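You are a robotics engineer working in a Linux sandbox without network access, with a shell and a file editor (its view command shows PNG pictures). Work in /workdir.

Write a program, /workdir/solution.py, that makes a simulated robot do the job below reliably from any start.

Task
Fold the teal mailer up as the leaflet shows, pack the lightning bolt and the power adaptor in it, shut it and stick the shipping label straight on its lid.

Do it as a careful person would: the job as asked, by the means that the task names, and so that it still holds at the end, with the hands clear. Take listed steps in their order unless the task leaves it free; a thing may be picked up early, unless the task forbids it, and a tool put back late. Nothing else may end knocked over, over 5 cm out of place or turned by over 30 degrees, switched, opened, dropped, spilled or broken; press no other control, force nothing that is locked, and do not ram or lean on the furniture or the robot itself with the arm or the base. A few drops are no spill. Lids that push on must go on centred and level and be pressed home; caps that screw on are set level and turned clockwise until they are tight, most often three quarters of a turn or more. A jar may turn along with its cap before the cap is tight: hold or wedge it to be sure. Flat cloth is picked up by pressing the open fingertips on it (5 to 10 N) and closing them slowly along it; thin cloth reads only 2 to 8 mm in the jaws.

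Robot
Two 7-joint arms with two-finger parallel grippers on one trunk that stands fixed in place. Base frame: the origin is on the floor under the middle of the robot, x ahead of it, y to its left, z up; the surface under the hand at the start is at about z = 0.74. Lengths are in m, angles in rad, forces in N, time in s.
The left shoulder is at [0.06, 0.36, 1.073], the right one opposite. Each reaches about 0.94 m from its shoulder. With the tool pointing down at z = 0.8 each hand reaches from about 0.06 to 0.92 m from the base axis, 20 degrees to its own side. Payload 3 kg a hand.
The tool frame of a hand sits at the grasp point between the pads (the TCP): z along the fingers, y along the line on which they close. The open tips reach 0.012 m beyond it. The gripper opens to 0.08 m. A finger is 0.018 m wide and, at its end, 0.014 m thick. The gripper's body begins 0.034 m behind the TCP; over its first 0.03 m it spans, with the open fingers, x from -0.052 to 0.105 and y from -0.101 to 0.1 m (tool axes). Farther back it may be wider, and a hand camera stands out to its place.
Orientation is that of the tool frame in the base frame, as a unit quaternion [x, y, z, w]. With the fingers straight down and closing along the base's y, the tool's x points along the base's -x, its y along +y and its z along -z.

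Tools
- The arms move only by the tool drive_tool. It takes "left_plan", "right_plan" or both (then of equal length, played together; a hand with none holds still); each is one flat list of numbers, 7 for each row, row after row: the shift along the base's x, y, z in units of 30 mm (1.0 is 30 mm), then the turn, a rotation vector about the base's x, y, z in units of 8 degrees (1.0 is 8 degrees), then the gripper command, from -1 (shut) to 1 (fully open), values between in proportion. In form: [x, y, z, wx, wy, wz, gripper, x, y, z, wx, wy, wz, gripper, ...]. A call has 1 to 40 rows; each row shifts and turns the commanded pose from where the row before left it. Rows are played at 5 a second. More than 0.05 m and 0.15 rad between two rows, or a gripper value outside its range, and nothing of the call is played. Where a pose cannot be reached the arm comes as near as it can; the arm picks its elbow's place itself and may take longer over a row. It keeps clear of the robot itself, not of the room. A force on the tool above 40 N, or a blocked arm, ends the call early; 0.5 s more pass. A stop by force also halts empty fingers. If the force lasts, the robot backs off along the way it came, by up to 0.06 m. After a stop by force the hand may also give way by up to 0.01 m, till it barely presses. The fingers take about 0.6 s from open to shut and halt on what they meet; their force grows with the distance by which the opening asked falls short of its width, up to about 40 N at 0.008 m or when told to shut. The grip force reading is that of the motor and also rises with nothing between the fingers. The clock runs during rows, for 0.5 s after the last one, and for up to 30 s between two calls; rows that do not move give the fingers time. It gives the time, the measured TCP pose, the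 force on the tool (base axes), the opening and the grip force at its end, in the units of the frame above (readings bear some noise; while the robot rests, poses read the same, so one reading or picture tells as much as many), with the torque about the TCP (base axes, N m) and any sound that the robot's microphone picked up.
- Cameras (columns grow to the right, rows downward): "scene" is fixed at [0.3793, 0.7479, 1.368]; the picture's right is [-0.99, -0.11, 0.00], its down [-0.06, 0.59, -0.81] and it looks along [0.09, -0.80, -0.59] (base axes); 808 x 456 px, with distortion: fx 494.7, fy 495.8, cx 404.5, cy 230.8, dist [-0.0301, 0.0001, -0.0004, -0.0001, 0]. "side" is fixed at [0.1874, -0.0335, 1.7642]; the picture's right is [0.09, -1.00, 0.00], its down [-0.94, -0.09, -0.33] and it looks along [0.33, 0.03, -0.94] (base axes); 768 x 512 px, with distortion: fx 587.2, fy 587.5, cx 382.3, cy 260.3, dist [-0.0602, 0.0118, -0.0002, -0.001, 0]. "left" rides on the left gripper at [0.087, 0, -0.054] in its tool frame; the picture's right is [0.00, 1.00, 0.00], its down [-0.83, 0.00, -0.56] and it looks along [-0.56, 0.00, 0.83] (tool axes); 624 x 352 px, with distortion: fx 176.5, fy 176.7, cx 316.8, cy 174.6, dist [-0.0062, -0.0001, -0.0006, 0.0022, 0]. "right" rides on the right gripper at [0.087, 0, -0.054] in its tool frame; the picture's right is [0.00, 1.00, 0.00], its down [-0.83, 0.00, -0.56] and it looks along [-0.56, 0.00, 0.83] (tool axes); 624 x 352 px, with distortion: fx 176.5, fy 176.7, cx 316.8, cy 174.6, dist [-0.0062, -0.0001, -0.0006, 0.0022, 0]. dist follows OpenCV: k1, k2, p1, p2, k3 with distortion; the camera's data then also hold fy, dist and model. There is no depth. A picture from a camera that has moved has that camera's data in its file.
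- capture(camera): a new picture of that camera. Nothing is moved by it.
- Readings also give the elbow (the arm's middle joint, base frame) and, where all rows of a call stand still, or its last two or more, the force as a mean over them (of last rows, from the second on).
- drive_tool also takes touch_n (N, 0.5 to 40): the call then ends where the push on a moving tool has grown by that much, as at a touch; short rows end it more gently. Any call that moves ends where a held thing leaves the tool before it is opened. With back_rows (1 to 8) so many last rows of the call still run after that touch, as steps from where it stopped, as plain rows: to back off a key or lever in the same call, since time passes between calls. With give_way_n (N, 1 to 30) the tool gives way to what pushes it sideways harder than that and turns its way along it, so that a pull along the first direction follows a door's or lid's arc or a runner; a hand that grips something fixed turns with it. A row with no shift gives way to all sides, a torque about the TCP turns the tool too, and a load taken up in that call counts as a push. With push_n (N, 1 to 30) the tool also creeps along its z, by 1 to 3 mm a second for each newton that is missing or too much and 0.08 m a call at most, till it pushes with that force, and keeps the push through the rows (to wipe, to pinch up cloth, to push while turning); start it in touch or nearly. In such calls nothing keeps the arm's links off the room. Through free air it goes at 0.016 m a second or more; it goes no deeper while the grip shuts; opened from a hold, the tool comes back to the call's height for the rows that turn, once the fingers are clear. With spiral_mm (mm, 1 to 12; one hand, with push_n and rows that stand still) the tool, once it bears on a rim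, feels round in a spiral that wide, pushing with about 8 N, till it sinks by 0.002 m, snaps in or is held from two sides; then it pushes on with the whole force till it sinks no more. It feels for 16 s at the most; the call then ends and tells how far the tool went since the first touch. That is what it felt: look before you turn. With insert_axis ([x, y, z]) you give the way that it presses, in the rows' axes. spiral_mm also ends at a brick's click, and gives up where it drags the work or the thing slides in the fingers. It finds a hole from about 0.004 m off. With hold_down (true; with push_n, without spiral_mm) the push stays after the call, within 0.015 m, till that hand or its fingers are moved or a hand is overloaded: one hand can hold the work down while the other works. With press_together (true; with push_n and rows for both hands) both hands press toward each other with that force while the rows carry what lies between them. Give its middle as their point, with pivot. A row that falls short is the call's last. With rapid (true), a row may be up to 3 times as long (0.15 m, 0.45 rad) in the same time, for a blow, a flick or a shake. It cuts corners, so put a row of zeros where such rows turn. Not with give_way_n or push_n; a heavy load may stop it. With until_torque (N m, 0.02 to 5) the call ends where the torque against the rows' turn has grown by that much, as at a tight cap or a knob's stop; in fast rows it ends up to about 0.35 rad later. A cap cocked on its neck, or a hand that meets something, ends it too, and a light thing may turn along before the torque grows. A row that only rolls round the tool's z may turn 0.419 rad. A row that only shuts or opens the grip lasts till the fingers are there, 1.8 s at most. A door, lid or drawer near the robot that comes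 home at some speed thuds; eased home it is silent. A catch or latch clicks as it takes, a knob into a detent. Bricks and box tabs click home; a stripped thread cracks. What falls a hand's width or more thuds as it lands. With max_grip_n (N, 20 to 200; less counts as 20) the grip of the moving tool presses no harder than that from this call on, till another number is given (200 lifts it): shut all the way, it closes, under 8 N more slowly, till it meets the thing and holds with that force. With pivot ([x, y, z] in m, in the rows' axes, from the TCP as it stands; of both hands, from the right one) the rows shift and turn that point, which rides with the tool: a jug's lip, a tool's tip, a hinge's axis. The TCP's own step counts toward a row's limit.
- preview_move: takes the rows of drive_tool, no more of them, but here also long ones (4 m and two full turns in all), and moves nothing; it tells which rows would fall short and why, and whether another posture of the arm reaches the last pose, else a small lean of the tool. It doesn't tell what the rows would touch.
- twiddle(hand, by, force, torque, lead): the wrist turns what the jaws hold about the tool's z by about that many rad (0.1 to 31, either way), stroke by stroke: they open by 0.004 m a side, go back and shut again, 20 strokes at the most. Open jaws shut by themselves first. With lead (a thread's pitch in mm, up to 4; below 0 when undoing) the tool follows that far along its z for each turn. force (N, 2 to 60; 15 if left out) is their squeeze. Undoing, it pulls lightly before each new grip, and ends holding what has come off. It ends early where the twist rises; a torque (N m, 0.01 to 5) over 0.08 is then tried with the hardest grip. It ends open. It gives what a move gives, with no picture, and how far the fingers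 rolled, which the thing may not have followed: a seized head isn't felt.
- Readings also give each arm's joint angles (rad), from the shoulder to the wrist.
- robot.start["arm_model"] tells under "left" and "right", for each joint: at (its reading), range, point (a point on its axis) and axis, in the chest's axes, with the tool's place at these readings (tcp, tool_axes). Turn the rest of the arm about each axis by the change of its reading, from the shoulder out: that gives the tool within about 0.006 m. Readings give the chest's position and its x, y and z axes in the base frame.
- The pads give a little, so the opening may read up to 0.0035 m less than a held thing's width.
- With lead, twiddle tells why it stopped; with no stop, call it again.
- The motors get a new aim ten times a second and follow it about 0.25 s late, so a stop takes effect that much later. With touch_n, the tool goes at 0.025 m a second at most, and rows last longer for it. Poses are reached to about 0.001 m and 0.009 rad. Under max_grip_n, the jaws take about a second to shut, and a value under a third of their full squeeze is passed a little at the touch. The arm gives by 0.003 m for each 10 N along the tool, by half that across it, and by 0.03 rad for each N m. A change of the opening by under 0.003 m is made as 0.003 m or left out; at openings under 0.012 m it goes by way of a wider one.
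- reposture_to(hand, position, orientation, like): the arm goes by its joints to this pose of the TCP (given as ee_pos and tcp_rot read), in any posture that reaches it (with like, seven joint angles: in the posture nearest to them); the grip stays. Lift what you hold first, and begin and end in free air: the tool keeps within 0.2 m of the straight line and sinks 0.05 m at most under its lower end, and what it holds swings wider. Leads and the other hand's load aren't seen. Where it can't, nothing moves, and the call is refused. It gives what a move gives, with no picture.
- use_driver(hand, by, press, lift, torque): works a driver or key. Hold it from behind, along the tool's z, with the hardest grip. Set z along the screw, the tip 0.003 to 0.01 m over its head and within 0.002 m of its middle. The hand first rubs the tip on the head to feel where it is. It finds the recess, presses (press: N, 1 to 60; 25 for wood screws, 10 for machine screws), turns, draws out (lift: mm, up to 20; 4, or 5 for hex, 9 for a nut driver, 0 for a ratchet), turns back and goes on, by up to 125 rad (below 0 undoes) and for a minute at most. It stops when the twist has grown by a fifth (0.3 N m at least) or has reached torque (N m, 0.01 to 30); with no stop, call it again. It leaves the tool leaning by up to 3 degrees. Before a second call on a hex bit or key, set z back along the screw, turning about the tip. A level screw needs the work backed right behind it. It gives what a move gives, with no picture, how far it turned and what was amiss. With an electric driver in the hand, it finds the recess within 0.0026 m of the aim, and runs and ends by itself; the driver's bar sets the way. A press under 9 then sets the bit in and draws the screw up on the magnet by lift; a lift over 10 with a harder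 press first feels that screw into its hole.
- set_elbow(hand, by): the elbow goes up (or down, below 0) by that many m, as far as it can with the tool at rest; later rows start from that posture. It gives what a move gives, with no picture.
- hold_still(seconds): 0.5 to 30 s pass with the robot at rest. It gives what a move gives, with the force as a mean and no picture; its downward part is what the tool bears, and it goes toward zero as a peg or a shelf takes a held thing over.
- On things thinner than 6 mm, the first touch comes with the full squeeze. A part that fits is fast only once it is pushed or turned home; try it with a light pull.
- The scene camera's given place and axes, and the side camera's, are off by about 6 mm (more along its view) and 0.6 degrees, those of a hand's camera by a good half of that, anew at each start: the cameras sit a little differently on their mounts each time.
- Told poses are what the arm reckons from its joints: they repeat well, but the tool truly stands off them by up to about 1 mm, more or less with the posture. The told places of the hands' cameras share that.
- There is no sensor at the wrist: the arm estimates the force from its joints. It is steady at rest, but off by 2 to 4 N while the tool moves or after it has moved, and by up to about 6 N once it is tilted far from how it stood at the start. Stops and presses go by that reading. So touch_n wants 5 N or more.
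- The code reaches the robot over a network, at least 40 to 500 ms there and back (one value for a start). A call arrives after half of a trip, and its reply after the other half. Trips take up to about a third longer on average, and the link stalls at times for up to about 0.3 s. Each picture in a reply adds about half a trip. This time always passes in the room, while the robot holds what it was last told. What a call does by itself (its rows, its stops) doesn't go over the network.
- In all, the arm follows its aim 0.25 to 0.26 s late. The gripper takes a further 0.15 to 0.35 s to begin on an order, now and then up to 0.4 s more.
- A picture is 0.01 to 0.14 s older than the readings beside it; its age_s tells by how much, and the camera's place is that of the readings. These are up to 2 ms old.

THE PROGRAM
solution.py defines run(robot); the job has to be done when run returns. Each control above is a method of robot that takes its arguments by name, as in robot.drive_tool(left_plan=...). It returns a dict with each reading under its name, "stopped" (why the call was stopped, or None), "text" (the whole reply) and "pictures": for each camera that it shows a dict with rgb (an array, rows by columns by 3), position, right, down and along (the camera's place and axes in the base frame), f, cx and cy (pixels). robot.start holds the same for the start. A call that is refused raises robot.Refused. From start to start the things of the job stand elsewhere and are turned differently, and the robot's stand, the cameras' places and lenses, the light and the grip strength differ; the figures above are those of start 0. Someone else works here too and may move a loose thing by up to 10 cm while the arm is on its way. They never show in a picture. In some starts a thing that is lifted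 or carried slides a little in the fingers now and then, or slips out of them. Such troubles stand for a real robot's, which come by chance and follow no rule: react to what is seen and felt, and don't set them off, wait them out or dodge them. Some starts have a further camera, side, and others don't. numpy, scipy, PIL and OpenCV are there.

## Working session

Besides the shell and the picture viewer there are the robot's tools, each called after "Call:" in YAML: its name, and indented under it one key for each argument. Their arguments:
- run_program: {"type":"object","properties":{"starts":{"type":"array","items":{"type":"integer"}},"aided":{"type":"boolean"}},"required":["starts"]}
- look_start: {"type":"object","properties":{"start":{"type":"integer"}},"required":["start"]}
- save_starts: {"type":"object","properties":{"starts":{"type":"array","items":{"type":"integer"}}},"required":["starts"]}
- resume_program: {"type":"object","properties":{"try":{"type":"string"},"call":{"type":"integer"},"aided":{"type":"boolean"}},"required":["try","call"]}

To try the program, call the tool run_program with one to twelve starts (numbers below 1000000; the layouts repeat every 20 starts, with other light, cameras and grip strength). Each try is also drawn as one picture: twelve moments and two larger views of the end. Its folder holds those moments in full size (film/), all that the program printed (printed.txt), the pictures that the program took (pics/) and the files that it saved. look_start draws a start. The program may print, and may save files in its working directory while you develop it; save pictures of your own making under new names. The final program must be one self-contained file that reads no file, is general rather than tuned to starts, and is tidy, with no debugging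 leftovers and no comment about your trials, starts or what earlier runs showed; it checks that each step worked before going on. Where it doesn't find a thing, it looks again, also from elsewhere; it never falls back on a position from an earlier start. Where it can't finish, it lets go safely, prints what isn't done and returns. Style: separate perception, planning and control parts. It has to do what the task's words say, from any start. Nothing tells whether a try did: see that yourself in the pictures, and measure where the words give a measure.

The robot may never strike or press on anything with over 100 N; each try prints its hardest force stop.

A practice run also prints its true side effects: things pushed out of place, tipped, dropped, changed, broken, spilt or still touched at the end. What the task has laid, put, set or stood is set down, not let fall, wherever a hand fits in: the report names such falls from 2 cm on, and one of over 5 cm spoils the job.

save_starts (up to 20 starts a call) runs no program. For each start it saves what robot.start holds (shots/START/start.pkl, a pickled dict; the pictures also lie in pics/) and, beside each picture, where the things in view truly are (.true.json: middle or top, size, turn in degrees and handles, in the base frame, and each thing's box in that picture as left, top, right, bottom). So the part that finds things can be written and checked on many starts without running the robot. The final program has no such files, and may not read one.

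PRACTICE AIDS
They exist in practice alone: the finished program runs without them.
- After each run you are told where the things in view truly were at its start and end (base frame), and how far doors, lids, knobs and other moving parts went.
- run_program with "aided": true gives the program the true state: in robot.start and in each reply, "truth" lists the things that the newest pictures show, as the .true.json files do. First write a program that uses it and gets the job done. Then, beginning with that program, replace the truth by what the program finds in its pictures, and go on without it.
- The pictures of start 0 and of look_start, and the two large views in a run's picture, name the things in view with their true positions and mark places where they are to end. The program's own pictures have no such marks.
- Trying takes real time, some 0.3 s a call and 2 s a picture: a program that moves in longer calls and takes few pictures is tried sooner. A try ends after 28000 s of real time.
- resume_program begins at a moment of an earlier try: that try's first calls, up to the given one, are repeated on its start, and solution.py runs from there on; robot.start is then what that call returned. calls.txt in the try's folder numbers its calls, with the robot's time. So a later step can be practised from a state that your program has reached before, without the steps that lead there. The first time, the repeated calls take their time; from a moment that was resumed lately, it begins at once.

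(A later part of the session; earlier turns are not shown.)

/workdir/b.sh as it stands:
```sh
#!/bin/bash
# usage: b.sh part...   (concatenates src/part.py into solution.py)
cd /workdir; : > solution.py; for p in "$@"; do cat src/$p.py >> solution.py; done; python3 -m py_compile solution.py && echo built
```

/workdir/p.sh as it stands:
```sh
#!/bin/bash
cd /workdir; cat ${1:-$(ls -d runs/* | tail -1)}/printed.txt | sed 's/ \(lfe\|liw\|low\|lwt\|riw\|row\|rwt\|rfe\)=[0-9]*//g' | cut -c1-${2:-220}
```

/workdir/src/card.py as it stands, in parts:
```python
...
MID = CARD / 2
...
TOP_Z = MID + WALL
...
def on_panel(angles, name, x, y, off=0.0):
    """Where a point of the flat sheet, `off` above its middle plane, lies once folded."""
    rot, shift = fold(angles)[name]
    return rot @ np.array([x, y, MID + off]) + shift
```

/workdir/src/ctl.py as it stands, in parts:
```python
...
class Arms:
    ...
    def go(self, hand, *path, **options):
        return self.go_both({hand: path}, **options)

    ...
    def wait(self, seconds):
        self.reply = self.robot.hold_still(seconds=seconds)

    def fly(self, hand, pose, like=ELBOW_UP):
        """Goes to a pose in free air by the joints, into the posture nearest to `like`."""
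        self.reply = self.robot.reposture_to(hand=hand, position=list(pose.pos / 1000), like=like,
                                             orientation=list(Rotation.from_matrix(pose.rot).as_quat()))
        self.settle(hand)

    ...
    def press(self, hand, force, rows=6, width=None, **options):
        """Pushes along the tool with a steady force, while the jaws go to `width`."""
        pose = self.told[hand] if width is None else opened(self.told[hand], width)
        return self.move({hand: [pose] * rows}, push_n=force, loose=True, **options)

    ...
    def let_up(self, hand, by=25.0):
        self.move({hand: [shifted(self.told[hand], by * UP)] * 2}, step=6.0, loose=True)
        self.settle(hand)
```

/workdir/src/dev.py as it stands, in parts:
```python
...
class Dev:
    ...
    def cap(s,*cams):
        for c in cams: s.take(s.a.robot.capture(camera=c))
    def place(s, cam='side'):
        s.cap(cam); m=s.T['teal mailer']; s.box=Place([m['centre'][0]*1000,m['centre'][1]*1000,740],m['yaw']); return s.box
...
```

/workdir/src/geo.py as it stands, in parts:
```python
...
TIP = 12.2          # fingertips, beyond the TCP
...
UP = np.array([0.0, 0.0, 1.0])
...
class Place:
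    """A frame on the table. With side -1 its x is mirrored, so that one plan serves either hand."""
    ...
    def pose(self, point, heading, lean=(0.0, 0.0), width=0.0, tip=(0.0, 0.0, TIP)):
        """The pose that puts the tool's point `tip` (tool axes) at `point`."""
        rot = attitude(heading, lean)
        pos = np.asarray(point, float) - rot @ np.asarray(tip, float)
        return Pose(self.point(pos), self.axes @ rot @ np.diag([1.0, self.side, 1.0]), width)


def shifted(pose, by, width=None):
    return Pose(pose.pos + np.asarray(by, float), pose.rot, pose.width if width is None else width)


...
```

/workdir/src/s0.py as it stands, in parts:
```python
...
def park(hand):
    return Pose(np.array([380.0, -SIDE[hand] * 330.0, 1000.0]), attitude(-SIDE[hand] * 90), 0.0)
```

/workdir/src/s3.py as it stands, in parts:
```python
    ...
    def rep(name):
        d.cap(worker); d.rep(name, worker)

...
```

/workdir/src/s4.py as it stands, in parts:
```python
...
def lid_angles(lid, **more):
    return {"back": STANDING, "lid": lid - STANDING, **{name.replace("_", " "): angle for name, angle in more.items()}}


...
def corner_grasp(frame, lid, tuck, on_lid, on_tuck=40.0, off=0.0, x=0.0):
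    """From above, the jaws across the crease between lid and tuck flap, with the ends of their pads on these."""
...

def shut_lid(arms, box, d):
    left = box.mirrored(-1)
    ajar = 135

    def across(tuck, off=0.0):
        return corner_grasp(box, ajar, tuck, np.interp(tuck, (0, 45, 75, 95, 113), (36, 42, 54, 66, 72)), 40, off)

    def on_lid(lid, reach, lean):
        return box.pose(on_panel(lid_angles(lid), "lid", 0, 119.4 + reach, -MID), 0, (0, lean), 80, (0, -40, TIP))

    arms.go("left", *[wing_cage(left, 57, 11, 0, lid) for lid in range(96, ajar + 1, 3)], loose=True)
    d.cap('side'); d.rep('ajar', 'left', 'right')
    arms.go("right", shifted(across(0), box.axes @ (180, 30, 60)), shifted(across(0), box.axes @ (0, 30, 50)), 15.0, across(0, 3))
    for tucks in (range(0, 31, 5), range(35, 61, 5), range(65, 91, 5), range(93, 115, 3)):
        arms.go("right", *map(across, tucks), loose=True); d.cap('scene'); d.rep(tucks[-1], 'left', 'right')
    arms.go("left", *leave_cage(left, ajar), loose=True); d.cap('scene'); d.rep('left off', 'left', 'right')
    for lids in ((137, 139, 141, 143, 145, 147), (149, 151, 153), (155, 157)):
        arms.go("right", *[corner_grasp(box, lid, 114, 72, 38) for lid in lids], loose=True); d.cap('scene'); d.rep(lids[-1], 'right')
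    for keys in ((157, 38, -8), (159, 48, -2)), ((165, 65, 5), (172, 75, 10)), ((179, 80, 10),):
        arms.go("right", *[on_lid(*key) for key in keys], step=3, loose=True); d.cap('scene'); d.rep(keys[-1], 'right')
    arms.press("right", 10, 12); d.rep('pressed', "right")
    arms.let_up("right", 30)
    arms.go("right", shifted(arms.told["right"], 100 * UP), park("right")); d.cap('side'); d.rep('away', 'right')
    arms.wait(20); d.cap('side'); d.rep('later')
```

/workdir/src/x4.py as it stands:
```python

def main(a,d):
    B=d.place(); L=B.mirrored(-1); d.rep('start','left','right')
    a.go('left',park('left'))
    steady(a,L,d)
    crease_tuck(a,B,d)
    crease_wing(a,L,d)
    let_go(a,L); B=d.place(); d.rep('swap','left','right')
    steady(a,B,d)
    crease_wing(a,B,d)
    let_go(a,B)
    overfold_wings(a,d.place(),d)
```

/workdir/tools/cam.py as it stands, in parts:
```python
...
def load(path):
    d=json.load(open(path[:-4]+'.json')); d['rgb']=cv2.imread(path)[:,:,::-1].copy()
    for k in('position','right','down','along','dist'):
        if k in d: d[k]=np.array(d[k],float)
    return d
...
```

Call:
resume_program:
  try: "050_start16"
  call: 196
  aided: true

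```text
start 16: the program ran to its end; ended at 679 s after 49 calls; force stops 1, the hardest at 40 N; side effects: none; picture: runs/060_start16/film.png
truly, at the start (base frame, m): teal mailer middle [0.423, 0.002, 0.741], turned -82.0 degrees; lightning bolt middle [0.537, 0.267, 0.748], turned -145.0 degrees; teal mailer inside top [0.427, 0.002, 0.743], turned -82.0 degrees; power adaptor middle [0.549, 0.404, 0.751], turned 160.0 degrees; shipping label middle [0.602, -0.355, 0.815], turned -65.0 degrees; label feeder middle [0.637, -0.339, 0.777], turned -65.0 degrees; teal mailer left lid wing middle [0.582, 0.13, 0.741], turned to 0.0 degrees (shut 90.0, open 0.0); teal mailer right back ear middle [0.525, -0.1, 0.741], turned to 0.0 degrees (shut 90.0, open 0.0); teal mailer right inner wall middle [0.45, -0.191, 0.741], turned to 0.0 degrees (shut 90.0, open 0.0); teal mailer right wall top middle [0.445, -0.157, 0.741], turned to 0.0 degrees (shut 90.0, open 0.0); teal mailer left back ear middle [0.493, 0.127, 0.741], turned to 0.0 degrees (shut 90.0, open 0.0); teal mailer right lid wing middle [0.611, -0.079, 0.741], turned to 0.0 degrees (shut 90.0, open 0.0); teal mailer right outer wall middle [0.44, -0.122, 0.741], turned to -0.0 degrees (shut 90.0, open 0.0); teal mailer left inner wall middle [0.397, 0.194, 0.741], turned to 0.0 degrees (shut 90.0, open 0.0); pink neon reel middle [0.875, 0.38, 0.758], turned 12.0 degrees; teal mailer left wall top middle [0.401, 0.16, 0.741], turned to 0.0 degrees (shut 90.0, open 0.0)
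truly, at the end (base frame, m): teal mailer middle [0.427, 0.01, 0.741], turned -89.0 degrees; lightning bolt middle [0.428, 0.032, 0.751], turned -43.0 degrees; teal mailer inside top [0.431, 0.01, 0.743], turned -89.0 degrees; power adaptor middle [0.424, -0.026, 0.754], turned -180.0 degrees; shipping label middle [0.602, -0.355, 0.815], turned -65.0 degrees; teal mailer left lid wing middle [0.456, 0.091, 0.859], turned to 94.8 degrees (shut 90.0, open 0.0); teal mailer right lid wing middle [0.46, -0.07, 0.859], turned to 93.0 degrees (shut 90.0, open 0.0); teal mailer left wall top middle [0.425, 0.1, 0.805], turned to 86.5 degrees (shut 90.0, open 0.0); teal mailer right wall top middle [0.429, -0.08, 0.805], turned to 89.2 degrees (shut 90.0, open 0.0); teal mailer left outer wall middle [0.425, 0.104, 0.773], turned to 89.6 degrees (shut 90.0, open 0.0); teal mailer left inner wall middle [0.425, 0.097, 0.774], turned to 92.9 degrees (shut 90.0, open 0.0); teal mailer tuck flap middle [0.452, 0.011, 0.924], turned to 67.2 degrees (shut 90.0, open 0.0); teal mailer right outer wall middle [0.429, -0.083, 0.773], turned to 89.6 degrees (shut 90.0, open 0.0); teal mailer left front ear middle [0.394, 0.1, 0.772], turned to 89.5 degrees (shut 90.0, open 0.0); teal mailer right inner wall middle [0.429, -0.076, 0.774], turned to 90.1 degrees (shut 90.0, open 0.0); teal mailer lid middle [0.481, 0.011, 0.859], turned to 3.1 degrees (shut 90.0, open 0.0)
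truly, parts that move: teal mailer left lid wing turns from 90 (shut) to 0 (open) degrees: 0 at the start, -36.5 to 162.5 on the way, 94.8 at the end; teal mailer right back ear turns from 90 (shut) to 0 (open) degrees: 0 at the start, 0 to 0 on the way, 0 at the end; teal mailer right inner wall turns from 90 (shut) to 0 (open) degrees: 0 at the start, 0 to 90.1 on the way, 90.1 at the end; teal mailer right wall top turns from 90 (shut) to 0 (open) degrees: 0 at the start, 0 to 89.5 on the way, 89.2 at the end; teal mailer left back ear turns from 90 (shut) to 0 (open) degrees: 0 at the start, 0 to 89.5 on the way, 89.5 at the end; teal mailer right lid wing turns from 90 (shut) to 0 (open) degrees: 0 at the start, -0.4 to 158.3 on the way, 93 at the end; teal mailer right outer wall turns from 90 (shut) to 0 (open) degrees: -0 at the start, -0 to 89.6 on the way, 89.6 at the end; teal mailer left inner wall turns from 90 (shut) to 0 (open) degrees: 0 at the start, 0 to 92.9 on the way, 92.9 at the end
. 2.] -92/0 fw=90 lbe=90 liw=92 llw=-36 low=90 lwt=87 l=9 riw=90 row=90 rwt=89 tf=119
573 back: l[-66.5   9.9 189.5] w2.6 F[2.8 2.6 4.6] box[0. 4. 2.] -91/0 fw=90 lbe=90 liw=92 llw=-18 low=90 lwt=87 l=4 riw=90 row=90 rwt=89 tf=68
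578 free: l[-217.3   35.5  257.1] w29.4 F[1.1 3.6 3.7] box[0. 4. 2.] -91/0 bw=90 fw=90 lfe=90 liw=92 lwt=87 l=4 riw=90 row=90 rwt=89 tf=68
2.6
588 pinched: l[-130.8   57.3  135.2] w2.6 F[0.3 3.7 3.1] r[  49.  -101.9   73.8] w79.8 F[-2.4 -1.6 23.1] box[0. 3. 2.] -91/0 fw=90 lbe=90 lfe=90 liw=92 llw=2 low=90 lwt=87 riw=90 row=90 rwt=89
597 turned: l[-106.2   15.4  134.9] w2.6 F[-1.2  2.7  1.8] r[  49.2 -101.8   73.8] w80.0 F[-1.3 -1.8 23. ] box[0. 3. 2.] -91/0 fw=91 lbe=90 lfe=90 liw=93 llw=61 low=90 lwt=87 riw=90 rwt=89 tf=67
605 in: l[-85.9  -3.3 135.1] w46.3 F[-1.3  2.   1.9] r[  49.3 -101.6   73.8] w80.0 F[ 0.6 -1.5 22.7] box[0. 3. 1.] -91/0 fw=90 lbe=90 lfe=90 liw=93 llw=96 low=90 lwt=87 l=4 riw=90 rwt=89 tf=67
608 away: l[-252.    -0.8  195. ] w70.5 F[1.7 3.9 2.6] r[  49.3 -101.5   73.8] w79.8 F[ 1.3 -1.5 23.3] box[0. 3. 1.] -91/0 bw=90 fw=91 lfe=90 liw=93 lwt=87 l=5 riw=90 row=90 rwt=89 tf=67
613 swap: l[-252.7   -6.8  194.7] w70.5 F[1.  2.9 2.9] r[ 221.  -102.2  146.3] w80.0 F[-3.9 -1.4 -0.3] box[0. 0. 1.] -91/0 fw=90 lbe=90 lfe=90 liw=93 llw=54 low=90 lwt=87 riw=90 row=90 rwt=89
2.6
626 pinched: l[ -50.7 -102.7   74.7] w78.5 F[2.5 1.1 3.2] r[130.2  57.7 133.8] w2.6 F[1.5 0.  1.4] box[-0.  1.  2.] -91/0 fw=91 lfe=90 liw=93 low=90 lwt=87 riw=90 row=90 rwt=89 tf=67
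636 turned: l[ -50.5 -102.8   74.7] w78.5 F[0.6 0.5 1.3] r[105.5  15.4 134.9] w2.6 F[ 2.2 -1.1  1.3] box[-3.  3.  1.] -93/0 fw=91 lfe=90 liw=93 low=90 lwt=87 riw=90 rlw=57 row=90 rwt=89 tf=67
645 in: l[ -51.  -102.8   74.6] w78.5 F[-0.2  1.3  2.3] r[ 85.1  -2.8 135. ] w45.2 F[ 2.9 -1.4  0.1] box[-10.   9.   4.] -89/2 fw=91 lfe=90 liw=93 low=90 lwt=87 l=7 riw=90 rlw=79 row=90 rwt=89 tf=67
648 away: l[ -50.4 -102.8   74.7] w78.5 F[-0.   1.2  0.8] r[251.3  -0.8 194.4] w70.2 F[-1.6  0.6  0.7] box[-10.   8.   1.] -88/0 bw=91 fw=90 lfe=90 liw=93 llw=54 low=90 lwt=87 l=6 riw=90 rwt=89 tf=67
671 flat: l[-70.7  48.4 139.7] w12.5 F[-1.3  1.5  4.2] r[ 70.4  48.2 140.3] w11.2 F[ 2.  -0.7  1.7] box[-4. -3.  2.] -88/0 bw=90 liw=93 llw=162 low=90 lwt=86 riw=90 rlw=158 row=90 rwt=89 tf=67
678 free: l[-213.6   43.9  198. ] w42.6 F[1.6 2.2 5.2] r[213.4  43.7 199.2] w42.6 F[-0.1  1.2  0.8] box[-6.  2.  1.] -89/0 lfe=90 liw=93 llw=95 low=90 lwt=86 l=3 riw=90 rlw=93 row=90 rwt=89 tf=67
```

```bash
cd /workdir; ./p.sh | head -12
```

```text
534 start: l[-113.6  -76.7  142.7] w70.5 F[ 2.2  1.1 -0.4] r[325.3 -34.9 260. ] w0.0 F[-0.7  0.6  1.7] box[0. 0. 1.] -90/0 bw=89 fw=89 l=3
2.6
555 pinched: l[-66.9  50.7 220.6] w2.6 F[-0.1  2.5  6.1] box[0. 0. 1.] -90/0 bw=89 fw=91 l=3
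558 45: l[-66.7  19.6 206.4] w2.6 F[2.2 1.9 5.3] box[0. 0. 1.] -90/0 bw=88 fw=91 l=4 tf=44
562 90: l[-65.9   8.2 173.3] w2.6 F[3.9 2.1 5.9] box[1. 2. 2.] -90/0 fw=91 lbe=90 l=4 tf=88
565 125: l[-64.8  15.  147. ] w2.6 F[ 4.2 -0.6  5.5] box[2. 4. 2.] -92/0 fw=90 lbe=90 llw=-36 l=9 tf=119
573 back: l[-66.5   9.9 189.5] w2.6 F[2.8 2.6 4.6] box[0. 4. 2.] -91/0 fw=90 lbe=90 llw=-18 l=4 tf=68
578 free: l[-217.3   35.5  257.1] w29.4 F[1.1 3.6 3.7] box[0. 4. 2.] -91/0 bw=90 fw=90 l=4 tf=68
2.6
588 pinched: l[-130.8   57.3  135.2] w2.6 F[0.3 3.7 3.1] r[  49.  -101.9   73.8] w79.8 F[-2.4 -1.6 23.1] box[0. 3. 2.] -91/0 fw=90 lbe=90 llw=2
597 turned: l[-106.2   15.4  134.9] w2.6 F[-1.2  2.7  1.8] r[  49.2 -101.8   73.8] w80.0 F[-1.3 -1.8 23. ] box[0. 3. 2.] -91/0 fw=91 lbe=90 llw=61 tf=67
605 in: l[-85.9  -3.3 135.1] w46.3 F[-1.3  2.   1.9] r[  49.3 -101.6   73.8] w80.0 F[ 0.6 -1.5 22.7] box[0. 3. 1.] -91/0 fw=90 lbe=90 llw=96 l=4 tf=67
```

```bash
cd /workdir; cat tools/summ.py; cat > tools/stops.py <<'E'
import sys,pickle,glob,numpy as np
np.set_printoptions(precision=1,suppress=True,linewidth=200)
d=sys.argv[1] if len(sys.argv)>1 and sys.argv[1]!='-' else sorted(glob.glob('/workdir/runs/*'))[-1]
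L=pickle.load(open(glob.glob(d+'/**/log.pkl',recursive=True)[0],'rb'))
ctx=int(sys.argv[2]) if len(sys.argv)>2 else 1
idx=[i for i,(n,k,r) in enumerate(L) if r.get('stopped') and 'left the tool' not in r['stopped']]
if len(sys.argv)>3: idx=[i for i,(n,k,r) in enumerate(L) if float(sys.argv[3])<=r['clock']<=float(sys.argv[4])]
for i in sorted({j for i in idx for j in range(max(0,i-ctx),min(len(L),i+ctx+1))}):
    n,k,r=L[i]; o={a:(len(b)//7 if 'plan' in a else b) for a,b in k.items() if a not in('position','orientation','like')}
    print(i,round(r['clock'],1),n,o,*[f"{h[0]}{np.array(r[h+'_ee_pos'])*1000} F{np.array(r[h+'_contact_force'])} w{r[h+'_grip_width']*1000:.1f}" for h in('left','right')],(r.get('stopped') or '')[:100])
E
python3 tools/stops.py - 2; grep -n "" runs/060_start16/calls.txt | tail -22
```

```text
import json,glob,pickle,os
import numpy as np
for s in range(20):
    th={}
    for f in glob.glob(f'shots/{s}/pics/*.true.json'):
        for t in json.load(open(f))['things']: th[t['name']]=t
    d=pickle.load(open(f'shots/{s}/start.pkl','rb'))
    print(s,list(d['pictures']),d['left_ee_pos'],d['right_ee_pos'],d['chest position'],np.round(d['pictures']['scene']['position'],2))
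    for n,t in th.items():
        if 'moves' in t: continue
        print('   ',n,t.get('centre',t.get('top')),t['size'],t['yaw'],t.get('foot_top_z'))
23 620.6 drive_tool {'left_plan': 8, 'push_n': 22, 'hold_down': True, 'insert_axis': [0, 0, -1]} l[315.1  46.3 814. ] F[-1.9  0.7 20.9] w78.3 r[ 310.5 -225.   886.3] F[-2.1  1.  -0.1] w80.1 
24 624.4 drive_tool {'right_plan': 14} l[315.3  46.2 814. ] F[-2.9  0.4 21.5] w78.3 r[ 472.7 -137.   873. ] F[-0.1 -1.8  0.4] w60.1 
25 626.2 drive_tool {'right_plan': 2} l[315.2  46.5 814.7] F[ 1.1 -2.5  3.2] w78.5 r[ 472.4 -137.2  873.8] F[ 0.  -1.5  1.4] w2.6 stopped in row 1 (left hand): the force on the tool passed its limit at 40 N (the readings are from 
26 632.4 drive_tool {'right_plan': 12} l[315.1  46.2 814.7] F[ 0.3 -1.1  1.6] w78.5 r[ 430.7 -111.8  875. ] F[-0.5 -2.4  0.9] w2.6 
27 636.5 hold_still {'seconds': 3} l[315.1  46.3 814.7] F[ 0.5 -0.6  1.3] w78.5 r[ 430.6 -111.8  874.9] F[-1.1 -2.2  1.3] w2.6 
224:224 612.8 s drive_tool
225:225 613.4 s capture
226:226 618.0 s drive_tool
227:227 620.6 s drive_tool
228:228 624.4 s drive_tool
229:229 626.2 s drive_tool
230:230 632.4 s drive_tool
231:231 636.5 s hold_still
232:232 636.9 s capture
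233:233 641.2 s drive_tool
234:234 645.3 s hold_still
235:235 648.1 s drive_tool
236:236 648.6 s capture
237:237 650.6 s drive_tool
238:238 652.8 s drive_tool
239:239 653.3 s capture
240:240 662.9 s drive_tool
241:241 667.2 s drive_tool
242:242 671.3 s hold_still
243:243 671.8 s capture
244:244 677.9 s drive_tool
245:245 678.3 s capture
```

```bash
cd /workdir; python3 - <<'E'
s=open('src/s4.py').read()
i=s.index('def shut_lid')
s=s[:i]+'''def shut_lid(arms, box, d):
    keys = np.array([(92, 67, 12, 45), (105, 69, 24, 44), (118, 72, 42, 42), (128, 80, 56, 40), (132, 90, 63, 40),
                     (135, 100, 68, 40), (140, 113, 72, 40), (148, 114, 72, 39), (157, 114, 72, 38)])

    def across(stage, off=0.0):
        return corner_grasp(box, *(np.interp(stage, range(len(keys)), column) for column in keys.T), off)

    def on_lid(lid, reach, lean):
        return box.pose(on_panel(lid_angles(lid), "lid", 0, 119.4 + reach, -MID), 0, (0, lean), 80, (0, -40, TIP))

    ready = across(0, 10)
    arms.go("right", shifted(ready, box.axes @ (190, 20, 70)), shifted(ready, box.axes @ (0, 20, 50)), 15.0, ready, across(0))
    for stage in range(1, 9):
        arms.go("right", *[across(stage - part) for part in (0.75, 0.5, 0.25, 0)], loose=True); d.cap('scene'); d.rep(keys[stage], 'right')
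    for keys in ((157, 38, -8), (159, 48, -2)), ((165, 65, 5), (172, 75, 10)), ((179, 80, 10),):
        arms.go("right", *[on_lid(*key) for key in keys], step=3, loose=True); d.cap('scene'); d.rep(keys[-1], 'right')
    arms.press("right", 10, 12); d.rep('pressed', "right")
    arms.let_up("right", 30)
    arms.go("right", shifted(arms.told["right"], 100 * UP), park("right")); d.cap('side'); d.rep('away', 'right')
    arms.wait(20); d.cap('side'); d.rep('later')
'''
open('src/s4.py','w').write(s)
open('src/x4.py','w').write('''
def main(a,d):
    B=d.place(); d.J=True
    a.go('left',shifted(a.told['left'],(0,60,60)),park('left'))
    shut_lid(a,B,d)
''')
E
./b.sh geo card ctl dev s0 s2 s3 s4 x4
```

```text
built
```

Call:
resume_program:
  try: "060_start16"
  call: 245
  aided: true

```text
start 16: the program ran to its end; ended at 759 s after 31 calls; force stops 1, the hardest at 40 N; side effects: none; picture: runs/061_start16/film.png
truly, at the start (base frame, m): teal mailer middle [0.423, 0.002, 0.741], turned -82.0 degrees; lightning bolt middle [0.537, 0.267, 0.748], turned -145.0 degrees; teal mailer inside top [0.427, 0.002, 0.743], turned -82.0 degrees; power adaptor middle [0.549, 0.404, 0.751], turned 160.0 degrees; shipping label middle [0.602, -0.355, 0.815], turned -65.0 degrees; label feeder middle [0.637, -0.339, 0.777], turned -65.0 degrees; teal mailer left lid wing middle [0.582, 0.13, 0.741], turned to 0.0 degrees (shut 90.0, open 0.0); teal mailer right back ear middle [0.525, -0.1, 0.741], turned to 0.0 degrees (shut 90.0, open 0.0); teal mailer right inner wall middle [0.45, -0.191, 0.741], turned to 0.0 degrees (shut 90.0, open 0.0); teal mailer right wall top middle [0.445, -0.157, 0.741], turned to 0.0 degrees (shut 90.0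, open 0.0); teal mailer left back ear middle [0.493, 0.127, 0.741], turned to 0.0 degrees (shut 90.0, open 0.0); teal mailer right lid wing middle [0.611, -0.079, 0.741], turned to 0.0 degrees (shut 90.0, open 0.0); teal mailer right outer wall middle [0.44, -0.122, 0.741], turned to -0.0 degrees (shut 90.0, open 0.0); teal mailer left inner wall middle [0.397, 0.194, 0.741], turned to 0.0 degrees (shut 90.0, open 0.0); pink neon reel middle [0.875, 0.38, 0.758], turned 12.0 degrees; teal mailer left wall top middle [0.401, 0.16, 0.741], turned to 0.0 degrees (shut 90.0, open 0.0)
truly, at the end (base frame, m): teal mailer middle [0.385, 0.011, 0.741], turned -89.0 degrees; lightning bolt middle [0.39, 0.036, 0.751], turned -46.0 degrees; power adaptor middle [0.387, -0.028, 0.754], turned 180.0 degrees; shipping label middle [0.602, -0.355, 0.815], turned -65.0 degrees; teal mailer left lid wing middle [0.381, 0.091, 0.821], turned to 94.5 degrees (shut 90.0, open 0.0); teal mailer left wall top middle [0.384, 0.101, 0.805], turned to 86.1 degrees (shut 90.0, open 0.0); teal mailer right lid wing middle [0.385, -0.07, 0.821], turned to 92.8 degrees (shut 90.0, open 0.0); teal mailer right wall top middle [0.387, -0.079, 0.805], turned to 89.1 degrees (shut 90.0, open 0.0); teal mailer left outer wall middle [0.383, 0.104, 0.773], turned to 89.6 degrees (shut 90.0, open 0.0); teal mailer left front ear middle [0.352, 0.1, 0.772], turned to 89.5 degrees (shut 90.0, open 0.0); teal mailer right outer wall middle [0.387, -0.083, 0.773], turned to 89.6 degrees (shut 90.0, open 0.0); teal mailer right inner wall middle [0.387, -0.075, 0.774], turned to 90.3 degrees (shut 90.0, open 0.0); label feeder middle [0.637, -0.339, 0.777], turned -65.0 degrees; teal mailer tuck flap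 middle [0.329, 0.01, 0.862], turned to 61.7 degrees (shut 90.0, open 0.0); teal mailer lid middle [0.398, 0.011, 0.839], turned to 50.4 degrees (shut 90.0, open 0.0); teal mailer back wall middle [0.441, 0.012, 0.773], turned to 91.2 degrees (shut 90.0, open 0.0)
truly, parts that move: teal mailer left lid wing turns from 90 (shut) to 0 (open) degrees: 0 at the start, -36.5 to 162.5 on the way, 94.5 at the end; teal mailer right back ear turns from 90 (shut) to 0 (open) degrees: 0 at the start, 0 to 0 on the way, 0 at the end; teal mailer right inner wall turns from 90 (shut) to 0 (open) degrees: 0 at the start, 0 to 90.3 on the way, 90.3 at the end; teal mailer right wall top turns from 90 (shut) to 0 (open) degrees: 0 at the start, 0 to 89.5 on the way, 89.1 at the end; teal mailer left back ear turns from 90 (shut) to 0 (open) degrees: 0 at the start, 0 to 0 on the way, 0 at the end; teal mailer right lid wing turns from 90 (shut) to 0 (open) degrees: 0 at the start, -0.4 to 158.3 on the way, 92.8 at the end; teal mailer right outer wall turns from 90 (shut) to 0 (open) degrees: -0 at the start, -0 to 89.6 on the way, 89.6 at the end; teal mailer left inner wall turns from 90 (shut) to 0 (open) degrees: 0 at the start, 0 to 93.2 on the way, 93.2 at the end
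2
701 [118  72  42  42]: r[ -0.8   0.4 151.4] w67.3 F[-0.7  1.5  3.5] J[ 2.7 -0.9 -1.9  2.  -0.5  1.2 -0.5] box[-1. -5.  1.] -89/0 bw=91 fw=90 liw=93 llw=95 low=90 lwt=86 l=22 riw=90 rlw=93 rwt=89 tf=82
704 [128  80  56  40]: r[ -1.2  -6.5 133.2] w76.2 F[-2.   2.1  6.4] J[ 2.8 -0.8 -2.   2.1 -0.6  1.1 -0.4] box[-1. -9.  1.] -89/0 bw=91 fw=90 liw=93 llw=94 low=90 lwt=86 l=26 riw=90 rlw=93 rwt=89 tf=97
706 [132  90  63  40]: r[ -1.2  -7.7 123.7] w75.9 F[ 3.3 -1.7  9.1] J[ 2.8 -0.8 -2.   2.2 -0.6  1.  -0.4] box[-1. -9.  1.] -89/0 bw=91 fw=90 liw=93 llw=94 low=90 lwt=86 l=30 riw=90 rlw=93 rwt=89 tf=105
709 [135 100  68  40]: r[ -1.5  -6.7 115.8] w74.1 F[-1.2 -2.2  5.6] J[ 2.8 -0.7 -2.   2.2 -0.7  0.9 -0.4] box[-1. -6.  1.] -89/0 bw=91 fw=90 liw=93 llw=94 low=90 lwt=86 l=36 riw=90 rlw=93 rwt=89 tf=109
712 [140 113  72  40]: r[ -1.8  -5.7 108.2] w68.9 F[-0.2 -3.5 12.9] J[ 2.8 -0.7 -2.   2.2 -0.8  0.8 -0.3] box[-1. -4.  2.] -89/0 bw=90 fw=90 liw=93 llw=94 low=90 lwt=86 l=44 riw=90 rlw=93 rwt=89 tf=116
714 [148 114  72  39]: r[-1.6 -9.9 99.5] w68.9 F[ 2.2 -2.4  9. ] J[ 2.8 -0.8 -2.   2.3 -1.1  0.8 -0.1] box[-1. -3.  1.] -89/0 bw=91 fw=90 liw=93 llw=94 low=90 lwt=86 l=52 riw=90 rlw=93 rwt=89 tf=117
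717 [157 114  72  38]: r[ -1.4 -14.1  89.1] w68.9 F[ 0.7 -2.1  9.7] J[ 2.8 -0.8 -2.   2.3 -1.4  0.8  0.2] box[-1. -2.  1.] -89/0 bw=91 fw=90 lfe=90 liw=93 llw=94 lwt=86 l=60 riw=90 rlw=93 rwt=89 tf=116
720 (159, 48, -2): r[ -1.3 -28.2  94.4] w80.0 F[ 1.  -1.2  3.1] J[ 2.7 -0.9 -1.9  2.3 -1.2  0.9  0. ] box[ -1. -13.   1.] -89/0 bw=91 fw=89 lfe=90 liw=93 llw=94 lwt=86 l=58 riw=90 rlw=93 rwt=89 tf=101
724 (172, 75, 10): r[ -1.9 -54.8  96.3] w80.0 F[-2.5  3.9  4.6] J[ 2.7 -1.  -1.9  2.3 -1.   1.  -0.1] box[ -3. -36.   1.] -89/0 bw=91 fw=89 lfe=90 liw=93 llw=94 lwt=86 l=71 riw=90 rlw=93 rwt=89 tf=69
726 (179, 80, 10): r[ -1.7 -59.1  88.6] w80.0 F[-0.7  4.   7.6] J[ 2.7 -1.  -1.9  2.3 -1.   1.  -0.1] box[ -2. -38.   1.] -89/0 bw=91 fw=90 lfe=90 liw=93 llw=94 lwt=86 l=83 riw=90 rlw=93 rwt=89 tf=66
730 pressed: r[ -1.8 -59.9  87.8] w80.0 F[3.5 2.  9.1] J[ 2.7 -1.  -1.9  2.3 -1.1  1.  -0.1] box[ -2. -39.   1.] -89/0 bw=91 fw=90 lfe=90 liw=93 llw=94 lwt=86 l=84 riw=90 rlw=93 rwt=89 tf=61
736 away: r[338.5 -52.5 259.9] w0.0 F[-0.7 -2.4 -0.9] J[ 1.3 -1.3 -1.1  2.8 -1.   1.5 -0.7] box[ -2. -42.   1.] -89/0 lfe=90 liw=93 llw=94 low=90 lwt=86 riw=90 rlw=93 row=90 rwt=89 tf=62
758 later: box[ -2. -42.   1.] -89/0 bw=91 lfe=90 llw=94 low=90 lwt=86 l=50 riw=90 rlw=93 row=90 rwt=89 tf=62
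```

```bash
cd /workdir; ./p.sh | head -12
```

```text
698 [105  69  24  44]: r[ -0.8  16.5 173.4] w59.8 F[-0.4  0.9  0.3] J[ 2.8 -0.9 -1.9  1.9 -0.5  1.3 -0.5] box[-1. -2.  1.] -89/0 bw=91 fw=90 llw=95 l=12 rlw=93 tf=72
701 [118  72  42  42]: r[ -0.8   0.4 151.4] w67.3 F[-0.7  1.5  3.5] J[ 2.7 -0.9 -1.9  2.  -0.5  1.2 -0.5] box[-1. -5.  1.] -89/0 bw=91 fw=90 llw=95 l=22 rlw=93 tf=82
704 [128  80  56  40]: r[ -1.2  -6.5 133.2] w76.2 F[-2.   2.1  6.4] J[ 2.8 -0.8 -2.   2.1 -0.6  1.1 -0.4] box[-1. -9.  1.] -89/0 bw=91 fw=90 llw=94 l=26 rlw=93 tf=97
706 [132  90  63  40]: r[ -1.2  -7.7 123.7] w75.9 F[ 3.3 -1.7  9.1] J[ 2.8 -0.8 -2.   2.2 -0.6  1.  -0.4] box[-1. -9.  1.] -89/0 bw=91 fw=90 llw=94 l=30 rlw=93 tf=105
709 [135 100  68  40]: r[ -1.5  -6.7 115.8] w74.1 F[-1.2 -2.2  5.6] J[ 2.8 -0.7 -2.   2.2 -0.7  0.9 -0.4] box[-1. -6.  1.] -89/0 bw=91 fw=90 llw=94 l=36 rlw=93 tf=109
712 [140 113  72  40]: r[ -1.8  -5.7 108.2] w68.9 F[-0.2 -3.5 12.9] J[ 2.8 -0.7 -2.   2.2 -0.8  0.8 -0.3] box[-1. -4.  2.] -89/0 bw=90 fw=90 llw=94 l=44 rlw=93 tf=116
714 [148 114  72  39]: r[-1.6 -9.9 99.5] w68.9 F[ 2.2 -2.4  9. ] J[ 2.8 -0.8 -2.   2.3 -1.1  0.8 -0.1] box[-1. -3.  1.] -89/0 bw=91 fw=90 llw=94 l=52 rlw=93 tf=117
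717 [157 114  72  38]: r[ -1.4 -14.1  89.1] w68.9 F[ 0.7 -2.1  9.7] J[ 2.8 -0.8 -2.   2.3 -1.4  0.8  0.2] box[-1. -2.  1.] -89/0 bw=91 fw=90 llw=94 l=60 rlw=93 tf=116
720 (159, 48, -2): r[ -1.3 -28.2  94.4] w80.0 F[ 1.  -1.2  3.1] J[ 2.7 -0.9 -1.9  2.3 -1.2  0.9  0. ] box[ -1. -13.   1.] -89/0 bw=91 fw=89 llw=94 l=58 rlw=93 tf=101
724 (172, 75, 10): r[ -1.9 -54.8  96.3] w80.0 F[-2.5  3.9  4.6] J[ 2.7 -1.  -1.9  2.3 -1.   1.  -0.1] box[ -3. -36.   1.] -89/0 bw=91 fw=89 llw=94 l=71 rlw=93 tf=69
726 (179, 80, 10): r[ -1.7 -59.1  88.6] w80.0 F[-0.7  4.   7.6] J[ 2.7 -1.  -1.9  2.3 -1.   1.  -0.1] box[ -2. -38.   1.] -89/0 bw=91 fw=90 llw=94 l=83 rlw=93 tf=66
730 pressed: r[ -1.8 -59.9  87.8] w80.0 F[3.5 2.  9.1] J[ 2.7 -1.  -1.9  2.3 -1.1  1.  -0.1] box[ -2. -39.   1.] -89/0 bw=91 fw=90 llw=94 l=84 rlw=93 tf=61
```

```bash
cd /workdir; python3 - <<'E'
s=open('src/s4.py').read()
s=s.replace('(148, 114, 72, 39), (157, 114, 72, 38)])','(148, 114, 72, 39), (157, 114, 72, 37), (164, 110, 69, 25),\n                     (171, 104, 63, 12)])')
s=s.replace('for stage in range(1, 9):','for stage in range(1, len(keys)):').replace("d.cap('scene'); d.rep(keys[stage], 'right')","d.rep(keys[stage], 'right')")
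s=s.replace('((157, 38, -8), (159, 48, -2)), ((165, 65, 5), (172, 75, 10)), ((179, 80, 10),):','((172, 52, 4),), ((175, 68, 10),), ((179, 85, 10),):')
open('src/s4.py','w').write(s)
E
./b.sh geo card ctl dev s0 s2 s3 s4 x4
```

```text
built
```

Call:
resume_program:
  try: "060_start16"
  call: 245
  aided: true

```text
start 16: the program ran to its end; ended at 756 s after 25 calls; force stops 0; side effects: none; picture: runs/062_start16/film.png
truly, at the start (base frame, m): teal mailer middle [0.423, 0.002, 0.741], turned -82.0 degrees; lightning bolt middle [0.537, 0.267, 0.748], turned -145.0 degrees; teal mailer inside top [0.427, 0.002, 0.743], turned -82.0 degrees; power adaptor middle [0.549, 0.404, 0.751], turned 160.0 degrees; shipping label middle [0.602, -0.355, 0.815], turned -65.0 degrees; label feeder middle [0.637, -0.339, 0.777], turned -65.0 degrees; teal mailer left lid wing middle [0.582, 0.13, 0.741], turned to 0.0 degrees (shut 90.0, open 0.0); teal mailer right back ear middle [0.525, -0.1, 0.741], turned to 0.0 degrees (shut 90.0, open 0.0); teal mailer right inner wall middle [0.45, -0.191, 0.741], turned to 0.0 degrees (shut 90.0, open 0.0); teal mailer right wall top middle [0.445, -0.157, 0.741], turned to 0.0 degrees (shut 90.0, open 0.0); teal mailer left back ear middle [0.493, 0.127, 0.741], turned to 0.0 degrees (shut 90.0, open 0.0); teal mailer right lid wing middle [0.611, -0.079, 0.741], turned to 0.0 degrees (shut 90.0, open 0.0); teal mailer right outer wall middle [0.44, -0.122, 0.741], turned to -0.0 degrees (shut 90.0, open 0.0); teal mailer left inner wall middle [0.397, 0.194, 0.741], turned to 0.0 degrees (shut 90.0, open 0.0); pink neon reel middle [0.875, 0.38, 0.758], turned 12.0 degrees; teal mailer left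 wall top middle [0.401, 0.16, 0.741], turned to 0.0 degrees (shut 90.0, open 0.0)
truly, at the end (base frame, m): teal mailer middle [0.39, 0.013, 0.741], turned -88.0 degrees; lightning bolt middle [0.39, 0.038, 0.751], turned -43.0 degrees; teal mailer inside top [0.394, 0.013, 0.743], turned -88.0 degrees; power adaptor middle [0.389, -0.026, 0.754], turned -179.0 degrees; shipping label middle [0.602, -0.355, 0.815], turned -65.0 degrees; teal mailer left wall top middle [0.387, 0.103, 0.805], turned to 86.1 degrees (shut 90.0, open 0.0); teal mailer right wall top middle [0.393, -0.077, 0.805], turned to 89.1 degrees (shut 90.0, open 0.0); teal mailer left outer wall middle [0.387, 0.106, 0.773], turned to 89.6 degrees (shut 90.0, open 0.0); teal mailer left inner wall middle [0.387, 0.099, 0.774], turned to 93.2 degrees (shut 90.0, open 0.0); teal mailer left lid wing middle [0.388, 0.093, 0.779], turned to 94.4 degrees (shut 90.0, open 0.0); teal mailer right outer wall middle [0.393, -0.081, 0.773], turned to 89.6 degrees (shut 90.0, open 0.0); teal mailer right inner wall middle [0.393, -0.074, 0.774], turned to 90.3 degrees (shut 90.0, open 0.0); teal mailer right lid wing middle [0.394, -0.068, 0.779], turned to 92.8 degrees (shut 90.0, open 0.0); label feeder middle [0.637, -0.339, 0.777], turned -65.0 degrees; teal mailer lid middle [0.39, 0.013, 0.802], turned to 91.2 degrees (shut 90.0, open 0.0); teal mailer back wall middle [0.446, 0.015, 0.773], turned to 91.2 degrees (shut 90.0, open 0.0)
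truly, parts that move: teal mailer left lid wing turns from 90 (shut) to 0 (open) degrees: 0 at the start, 0 to 94.8 on the way, 94.4 at the end; teal mailer right back ear turns from 90 (shut) to 0 (open) degrees: 0 at the start, 0 to 0 on the way, 0 at the end; teal mailer right inner wall turns from 90 (shut) to 0 (open) degrees: 0 at the start, 0 to 90.3 on the way, 90.3 at the end; teal mailer right wall top turns from 90 (shut) to 0 (open) degrees: 0 at the start, 0 to 89.2 on the way, 89.1 at the end; teal mailer left back ear turns from 90 (shut) to 0 (open) degrees: 0 at the start, 0 to 0 on the way, 0 at the end; teal mailer right lid wing turns from 90 (shut) to 0 (open) degrees: 0 at the start, 0 to 93 on the way, 92.8 at the end; teal mailer right outer wall turns from 90 (shut) to 0 (open) degrees: -0 at the start, -0 to 89.6 on the way, 89.6 at the end; teal mailer left inner wall turns from 90 (shut) to 0 (open) degrees: 0 at the start, 0 to 93.2 on the way, 93.2 at the end
tf=99
704 [132  90  63  40]: r[ -1.4  -8.4 124.4] w74.9 F[ 0.7 -4.1 11.1] J[ 2.8 -0.8 -2.   2.2 -0.7  1.  -0.4] box[ -1. -11.   2.] -89/0 bw=91 fw=90 liw=93 llw=94 low=90 lwt=86 l=29 riw=90 rlw=93 rwt=89 tf=106
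706 [135 100  68  40]: r[ -1.7  -7.2 116.4] w74.9 F[-0.7 -3.5  8.8] J[ 2.8 -0.7 -2.   2.2 -0.7  0.9 -0.4] box[-1. -6.  1.] -89/0 bw=91 fw=90 liw=93 llw=94 low=90 lwt=86 l=36 riw=90 rlw=93 rwt=89 tf=108
708 [140 113  72  40]: r[ -1.5  -4.9 106.4] w69.9 F[ 1.  -1.9  6.5] J[ 2.8 -0.7 -2.   2.2 -0.8  0.9 -0.2] box[-1. -2.  1.] -89/0 bw=91 fw=90 liw=93 llw=94 low=90 lwt=86 l=44 riw=90 rlw=93 rwt=89 tf=116
710 [148 114  72  39]: r[-1.2 -9.4 98.6] w68.4 F[ 2.  -1.6  6.5] J[ 2.8 -0.8 -2.   2.3 -1.1  0.8 -0.1] box[-1. -2.  1.] -89/0 bw=91 fw=90 liw=93 llw=94 low=90 lwt=86 l=51 riw=90 rlw=93 rwt=89 tf=118
712 [157 114  72  37]: r[ -1.3 -13.5  89.4] w68.6 F[ 1.3 -1.3  9.2] J[ 2.8 -0.8 -2.   2.3 -1.3  0.8  0.1] box[-1. -2.  1.] -89/0 bw=91 fw=90 liw=93 llw=94 low=90 lwt=86 l=60 riw=90 rlw=93 rwt=89 tf=118
714 [164 110  69  25]: r[ -1.4 -15.6  88. ] w67.6 F[-0.5 -0.6  9.1] J[ 2.7 -0.8 -2.   2.3 -1.3  0.9  0.1] box[-1. -3.  1.] -89/0 bw=91 fw=90 liw=93 llw=94 low=90 lwt=86 l=65 riw=90 rlw=93 rwt=89 tf=117
716 [171 104  63  12]: r[ -1.5 -19.2  88.4] w65.5 F[ 1.   5.9 11.3] J[ 2.7 -0.8 -2.   2.3 -1.3  0.9  0.1] box[-1. -6.  1.] -89/0 bw=91 fw=90 liw=93 llw=94 low=90 lwt=86 l=67 riw=90 rlw=93 rwt=89 tf=118
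718 (172, 52, 4): r[ -1.5 -33.6  88.1] w80.0 F[3.  0.1 3.8] J[ 2.7 -0.9 -1.9  2.3 -1.1  0.9 -0. ] box[ -2. -14.   1.] -89/0 bw=91 fw=90 liw=93 llw=94 lwt=86 l=77 riw=90 rlw=93 row=90 rwt=89 tf=100
720 (175, 68, 10): r[ -1.1 -48.2  90.9] w80.0 F[ 1.8 -0.6  3. ] J[ 2.7 -1.  -1.9  2.3 -1.   1.  -0.1] box[ -2. -25.   1.] -88/0 bw=91 fw=90 liw=93 llw=94 lwt=86 l=81 riw=90 rlw=93 row=90 rwt=89 tf=98
724 (179, 85, 10): r[ -0.9 -65.4  87.3] w80.0 F[-2.6  1.9  4. ] J[ 2.7 -1.  -1.9  2.3 -1.1  0.9 -0.1] box[ -4. -36.   1.] -88/0 bw=91 fw=89 liw=93 llw=94 lwt=86 l=88 riw=90 rlw=93 row=90 rwt=89 tf=92
728 pressed: r[ -1.1 -65.8  84.5] w79.8 F[ 0.6 -0.1  9.9] J[ 2.7 -1.  -1.9  2.3 -1.1  0.9 -0. ] box[ -4. -37.   1.] -88/0 bw=91 fw=89 liw=93 llw=94 lwt=86 l=91 riw=90 rlw=93 row=90 rwt=89 tf=88
733 away: r[339.  -53.4 260. ] w0.0 F[-2.4 -0.2 -0.5] J[ 1.3 -1.3 -1.1  2.8 -1.   1.5 -0.7] box[ -4. -37.   1.] -88/0 bw=91 liw=93 llw=94 low=90 lwt=86 l=91 riw=90 rlw=93 row=90 rwt=89
755 later: box[ -4. -37.   1.] -88/0 bw=91 liw=93 llw=94 low=90 lwt=86 l=91 riw=90 rlw=93 row=90 rwt=89
```

View /workdir/runs/062_start16/film.png

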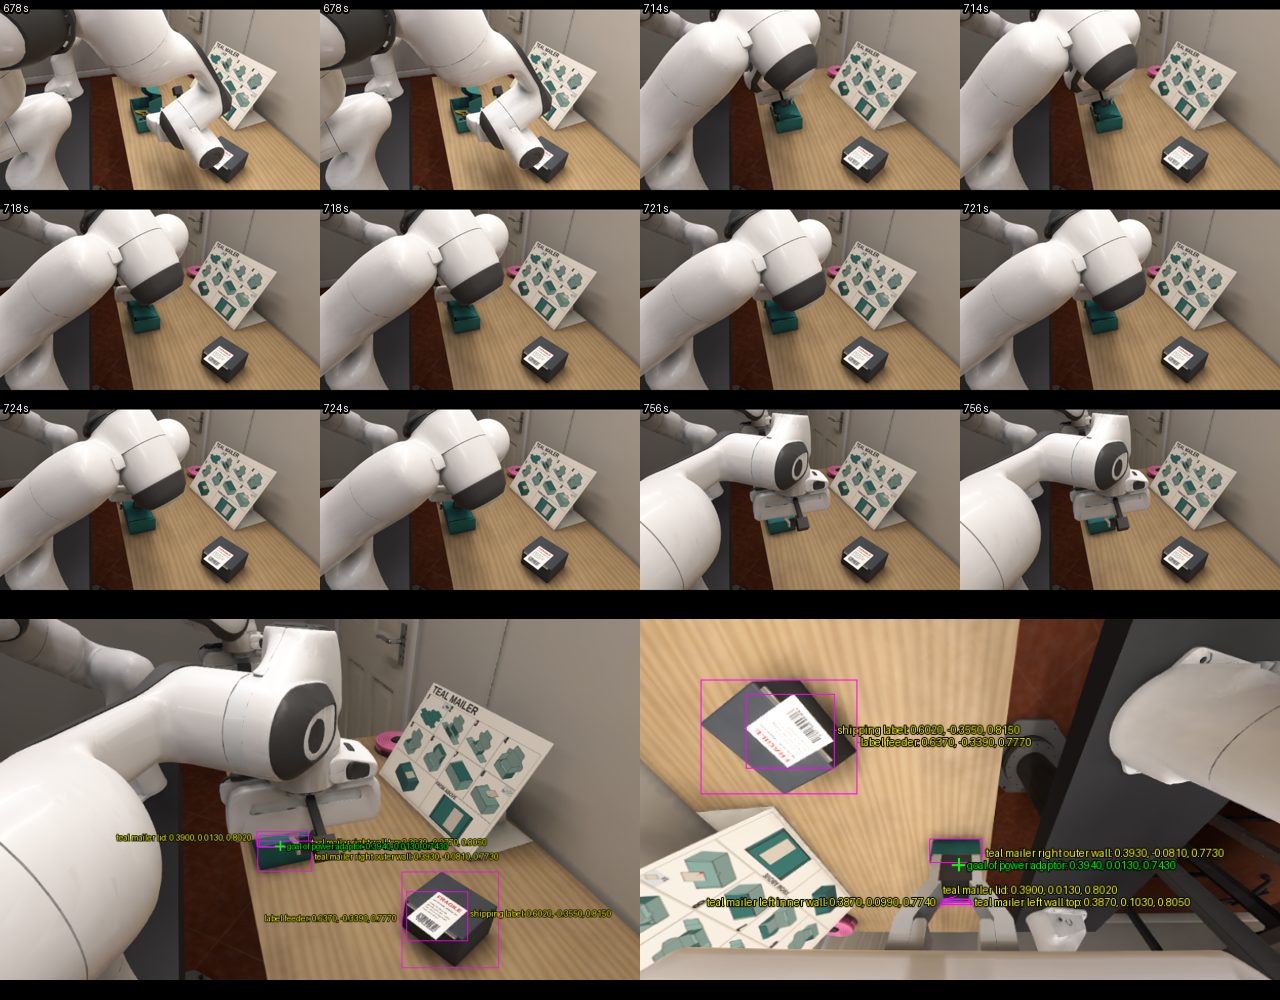

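```bash
cd /workdir; python3 - <<'E'
s=open('src/s4.py').read()
i=s.index('def shut_lid')
s=s[:i]+'''def shut_lid(arms, box, d):
    keys = np.array([(92, 67, 12, 45), (105, 69, 24, 44), (118, 72, 42, 42), (128, 80, 56, 40), (132, 90, 63, 40),
                     (135, 100, 68, 40), (140, 113, 72, 40), (148, 114, 72, 39), (157, 114, 72, 37)])

    def across(stage, off=0.0):
        return corner_grasp(box, *(np.interp(stage, range(len(keys)), column) for column in keys.T), off)

    def on_lid(lid, lean, width):
        point = on_panel(lid_angles(lid), "lid", 0, 119.4 + 38, -MID)
        return box.pose(point, 0, (0, lean), width, (0, -width / 2, TIP))

    ready = across(0, 10)
    arms.go("right", shifted(ready, box.axes @ (190, 20, 70)), shifted(ready, box.axes @ (0, 20, 50)), 15.0, ready, across(0))
    arms.go("right", *map(across, np.arange(0.25, 8.1, 0.25)), loose=True); d.cap('scene'); d.rep('tucked', 'right')
    for key in ((163, -6, 68), (169, -2, 68), (175, 3, 80), (182, 6, 80)):
        arms.go("right", on_lid(*key), step=2, turn=2, loose=True); d.rep(key, 'right')
    arms.go("right", shifted(on_lid(182, 6, 80), 12 * UP), box.pose((0, -35, TOP_Z + 14), 0), 3.0, box.pose((0, -35, TOP_Z + 4), 0))
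    arms.press("right", 10, 10); d.rep('pressed', "right")
    arms.let_up("right", 30)
    arms.go("right", shifted(arms.told["right"], 100 * UP)); d.cap('side'); d.rep('away', 'right')
'''
open('src/s4.py','w').write(s)
open('src/x4.py','w').write('''
def main(a,d):
    B=d.place()
    a.go('left',shifted(a.told['left'],(0,60,60)),park('left'))
    shut_lid(a,B,d)
    a.go('right',B.pose((0,-40,190),0)); d.cap('right')
    a.fly('right',park('right')); d.cap('right','side')
    t=d.T['shipping label']; print(t); print(d.T['label feeder'])
    F=Place(np.array(t['centre'])*1000,t['yaw']); d.box=F; d.J=True
    a.go('right',F.pose((0,-60,60),-90,width=80)); d.cap('right'); d.rep('a','right')
    a.go('right',F.pose((30,-90,-20),0,width=80)); d.cap('right'); d.rep('b','right')
    a.go('right',F.pose((0,-90,60),0,width=80),park('right'))
''')
E
./b.sh geo card ctl dev s0 s2 s3 s4 x4
```

```text
built
```

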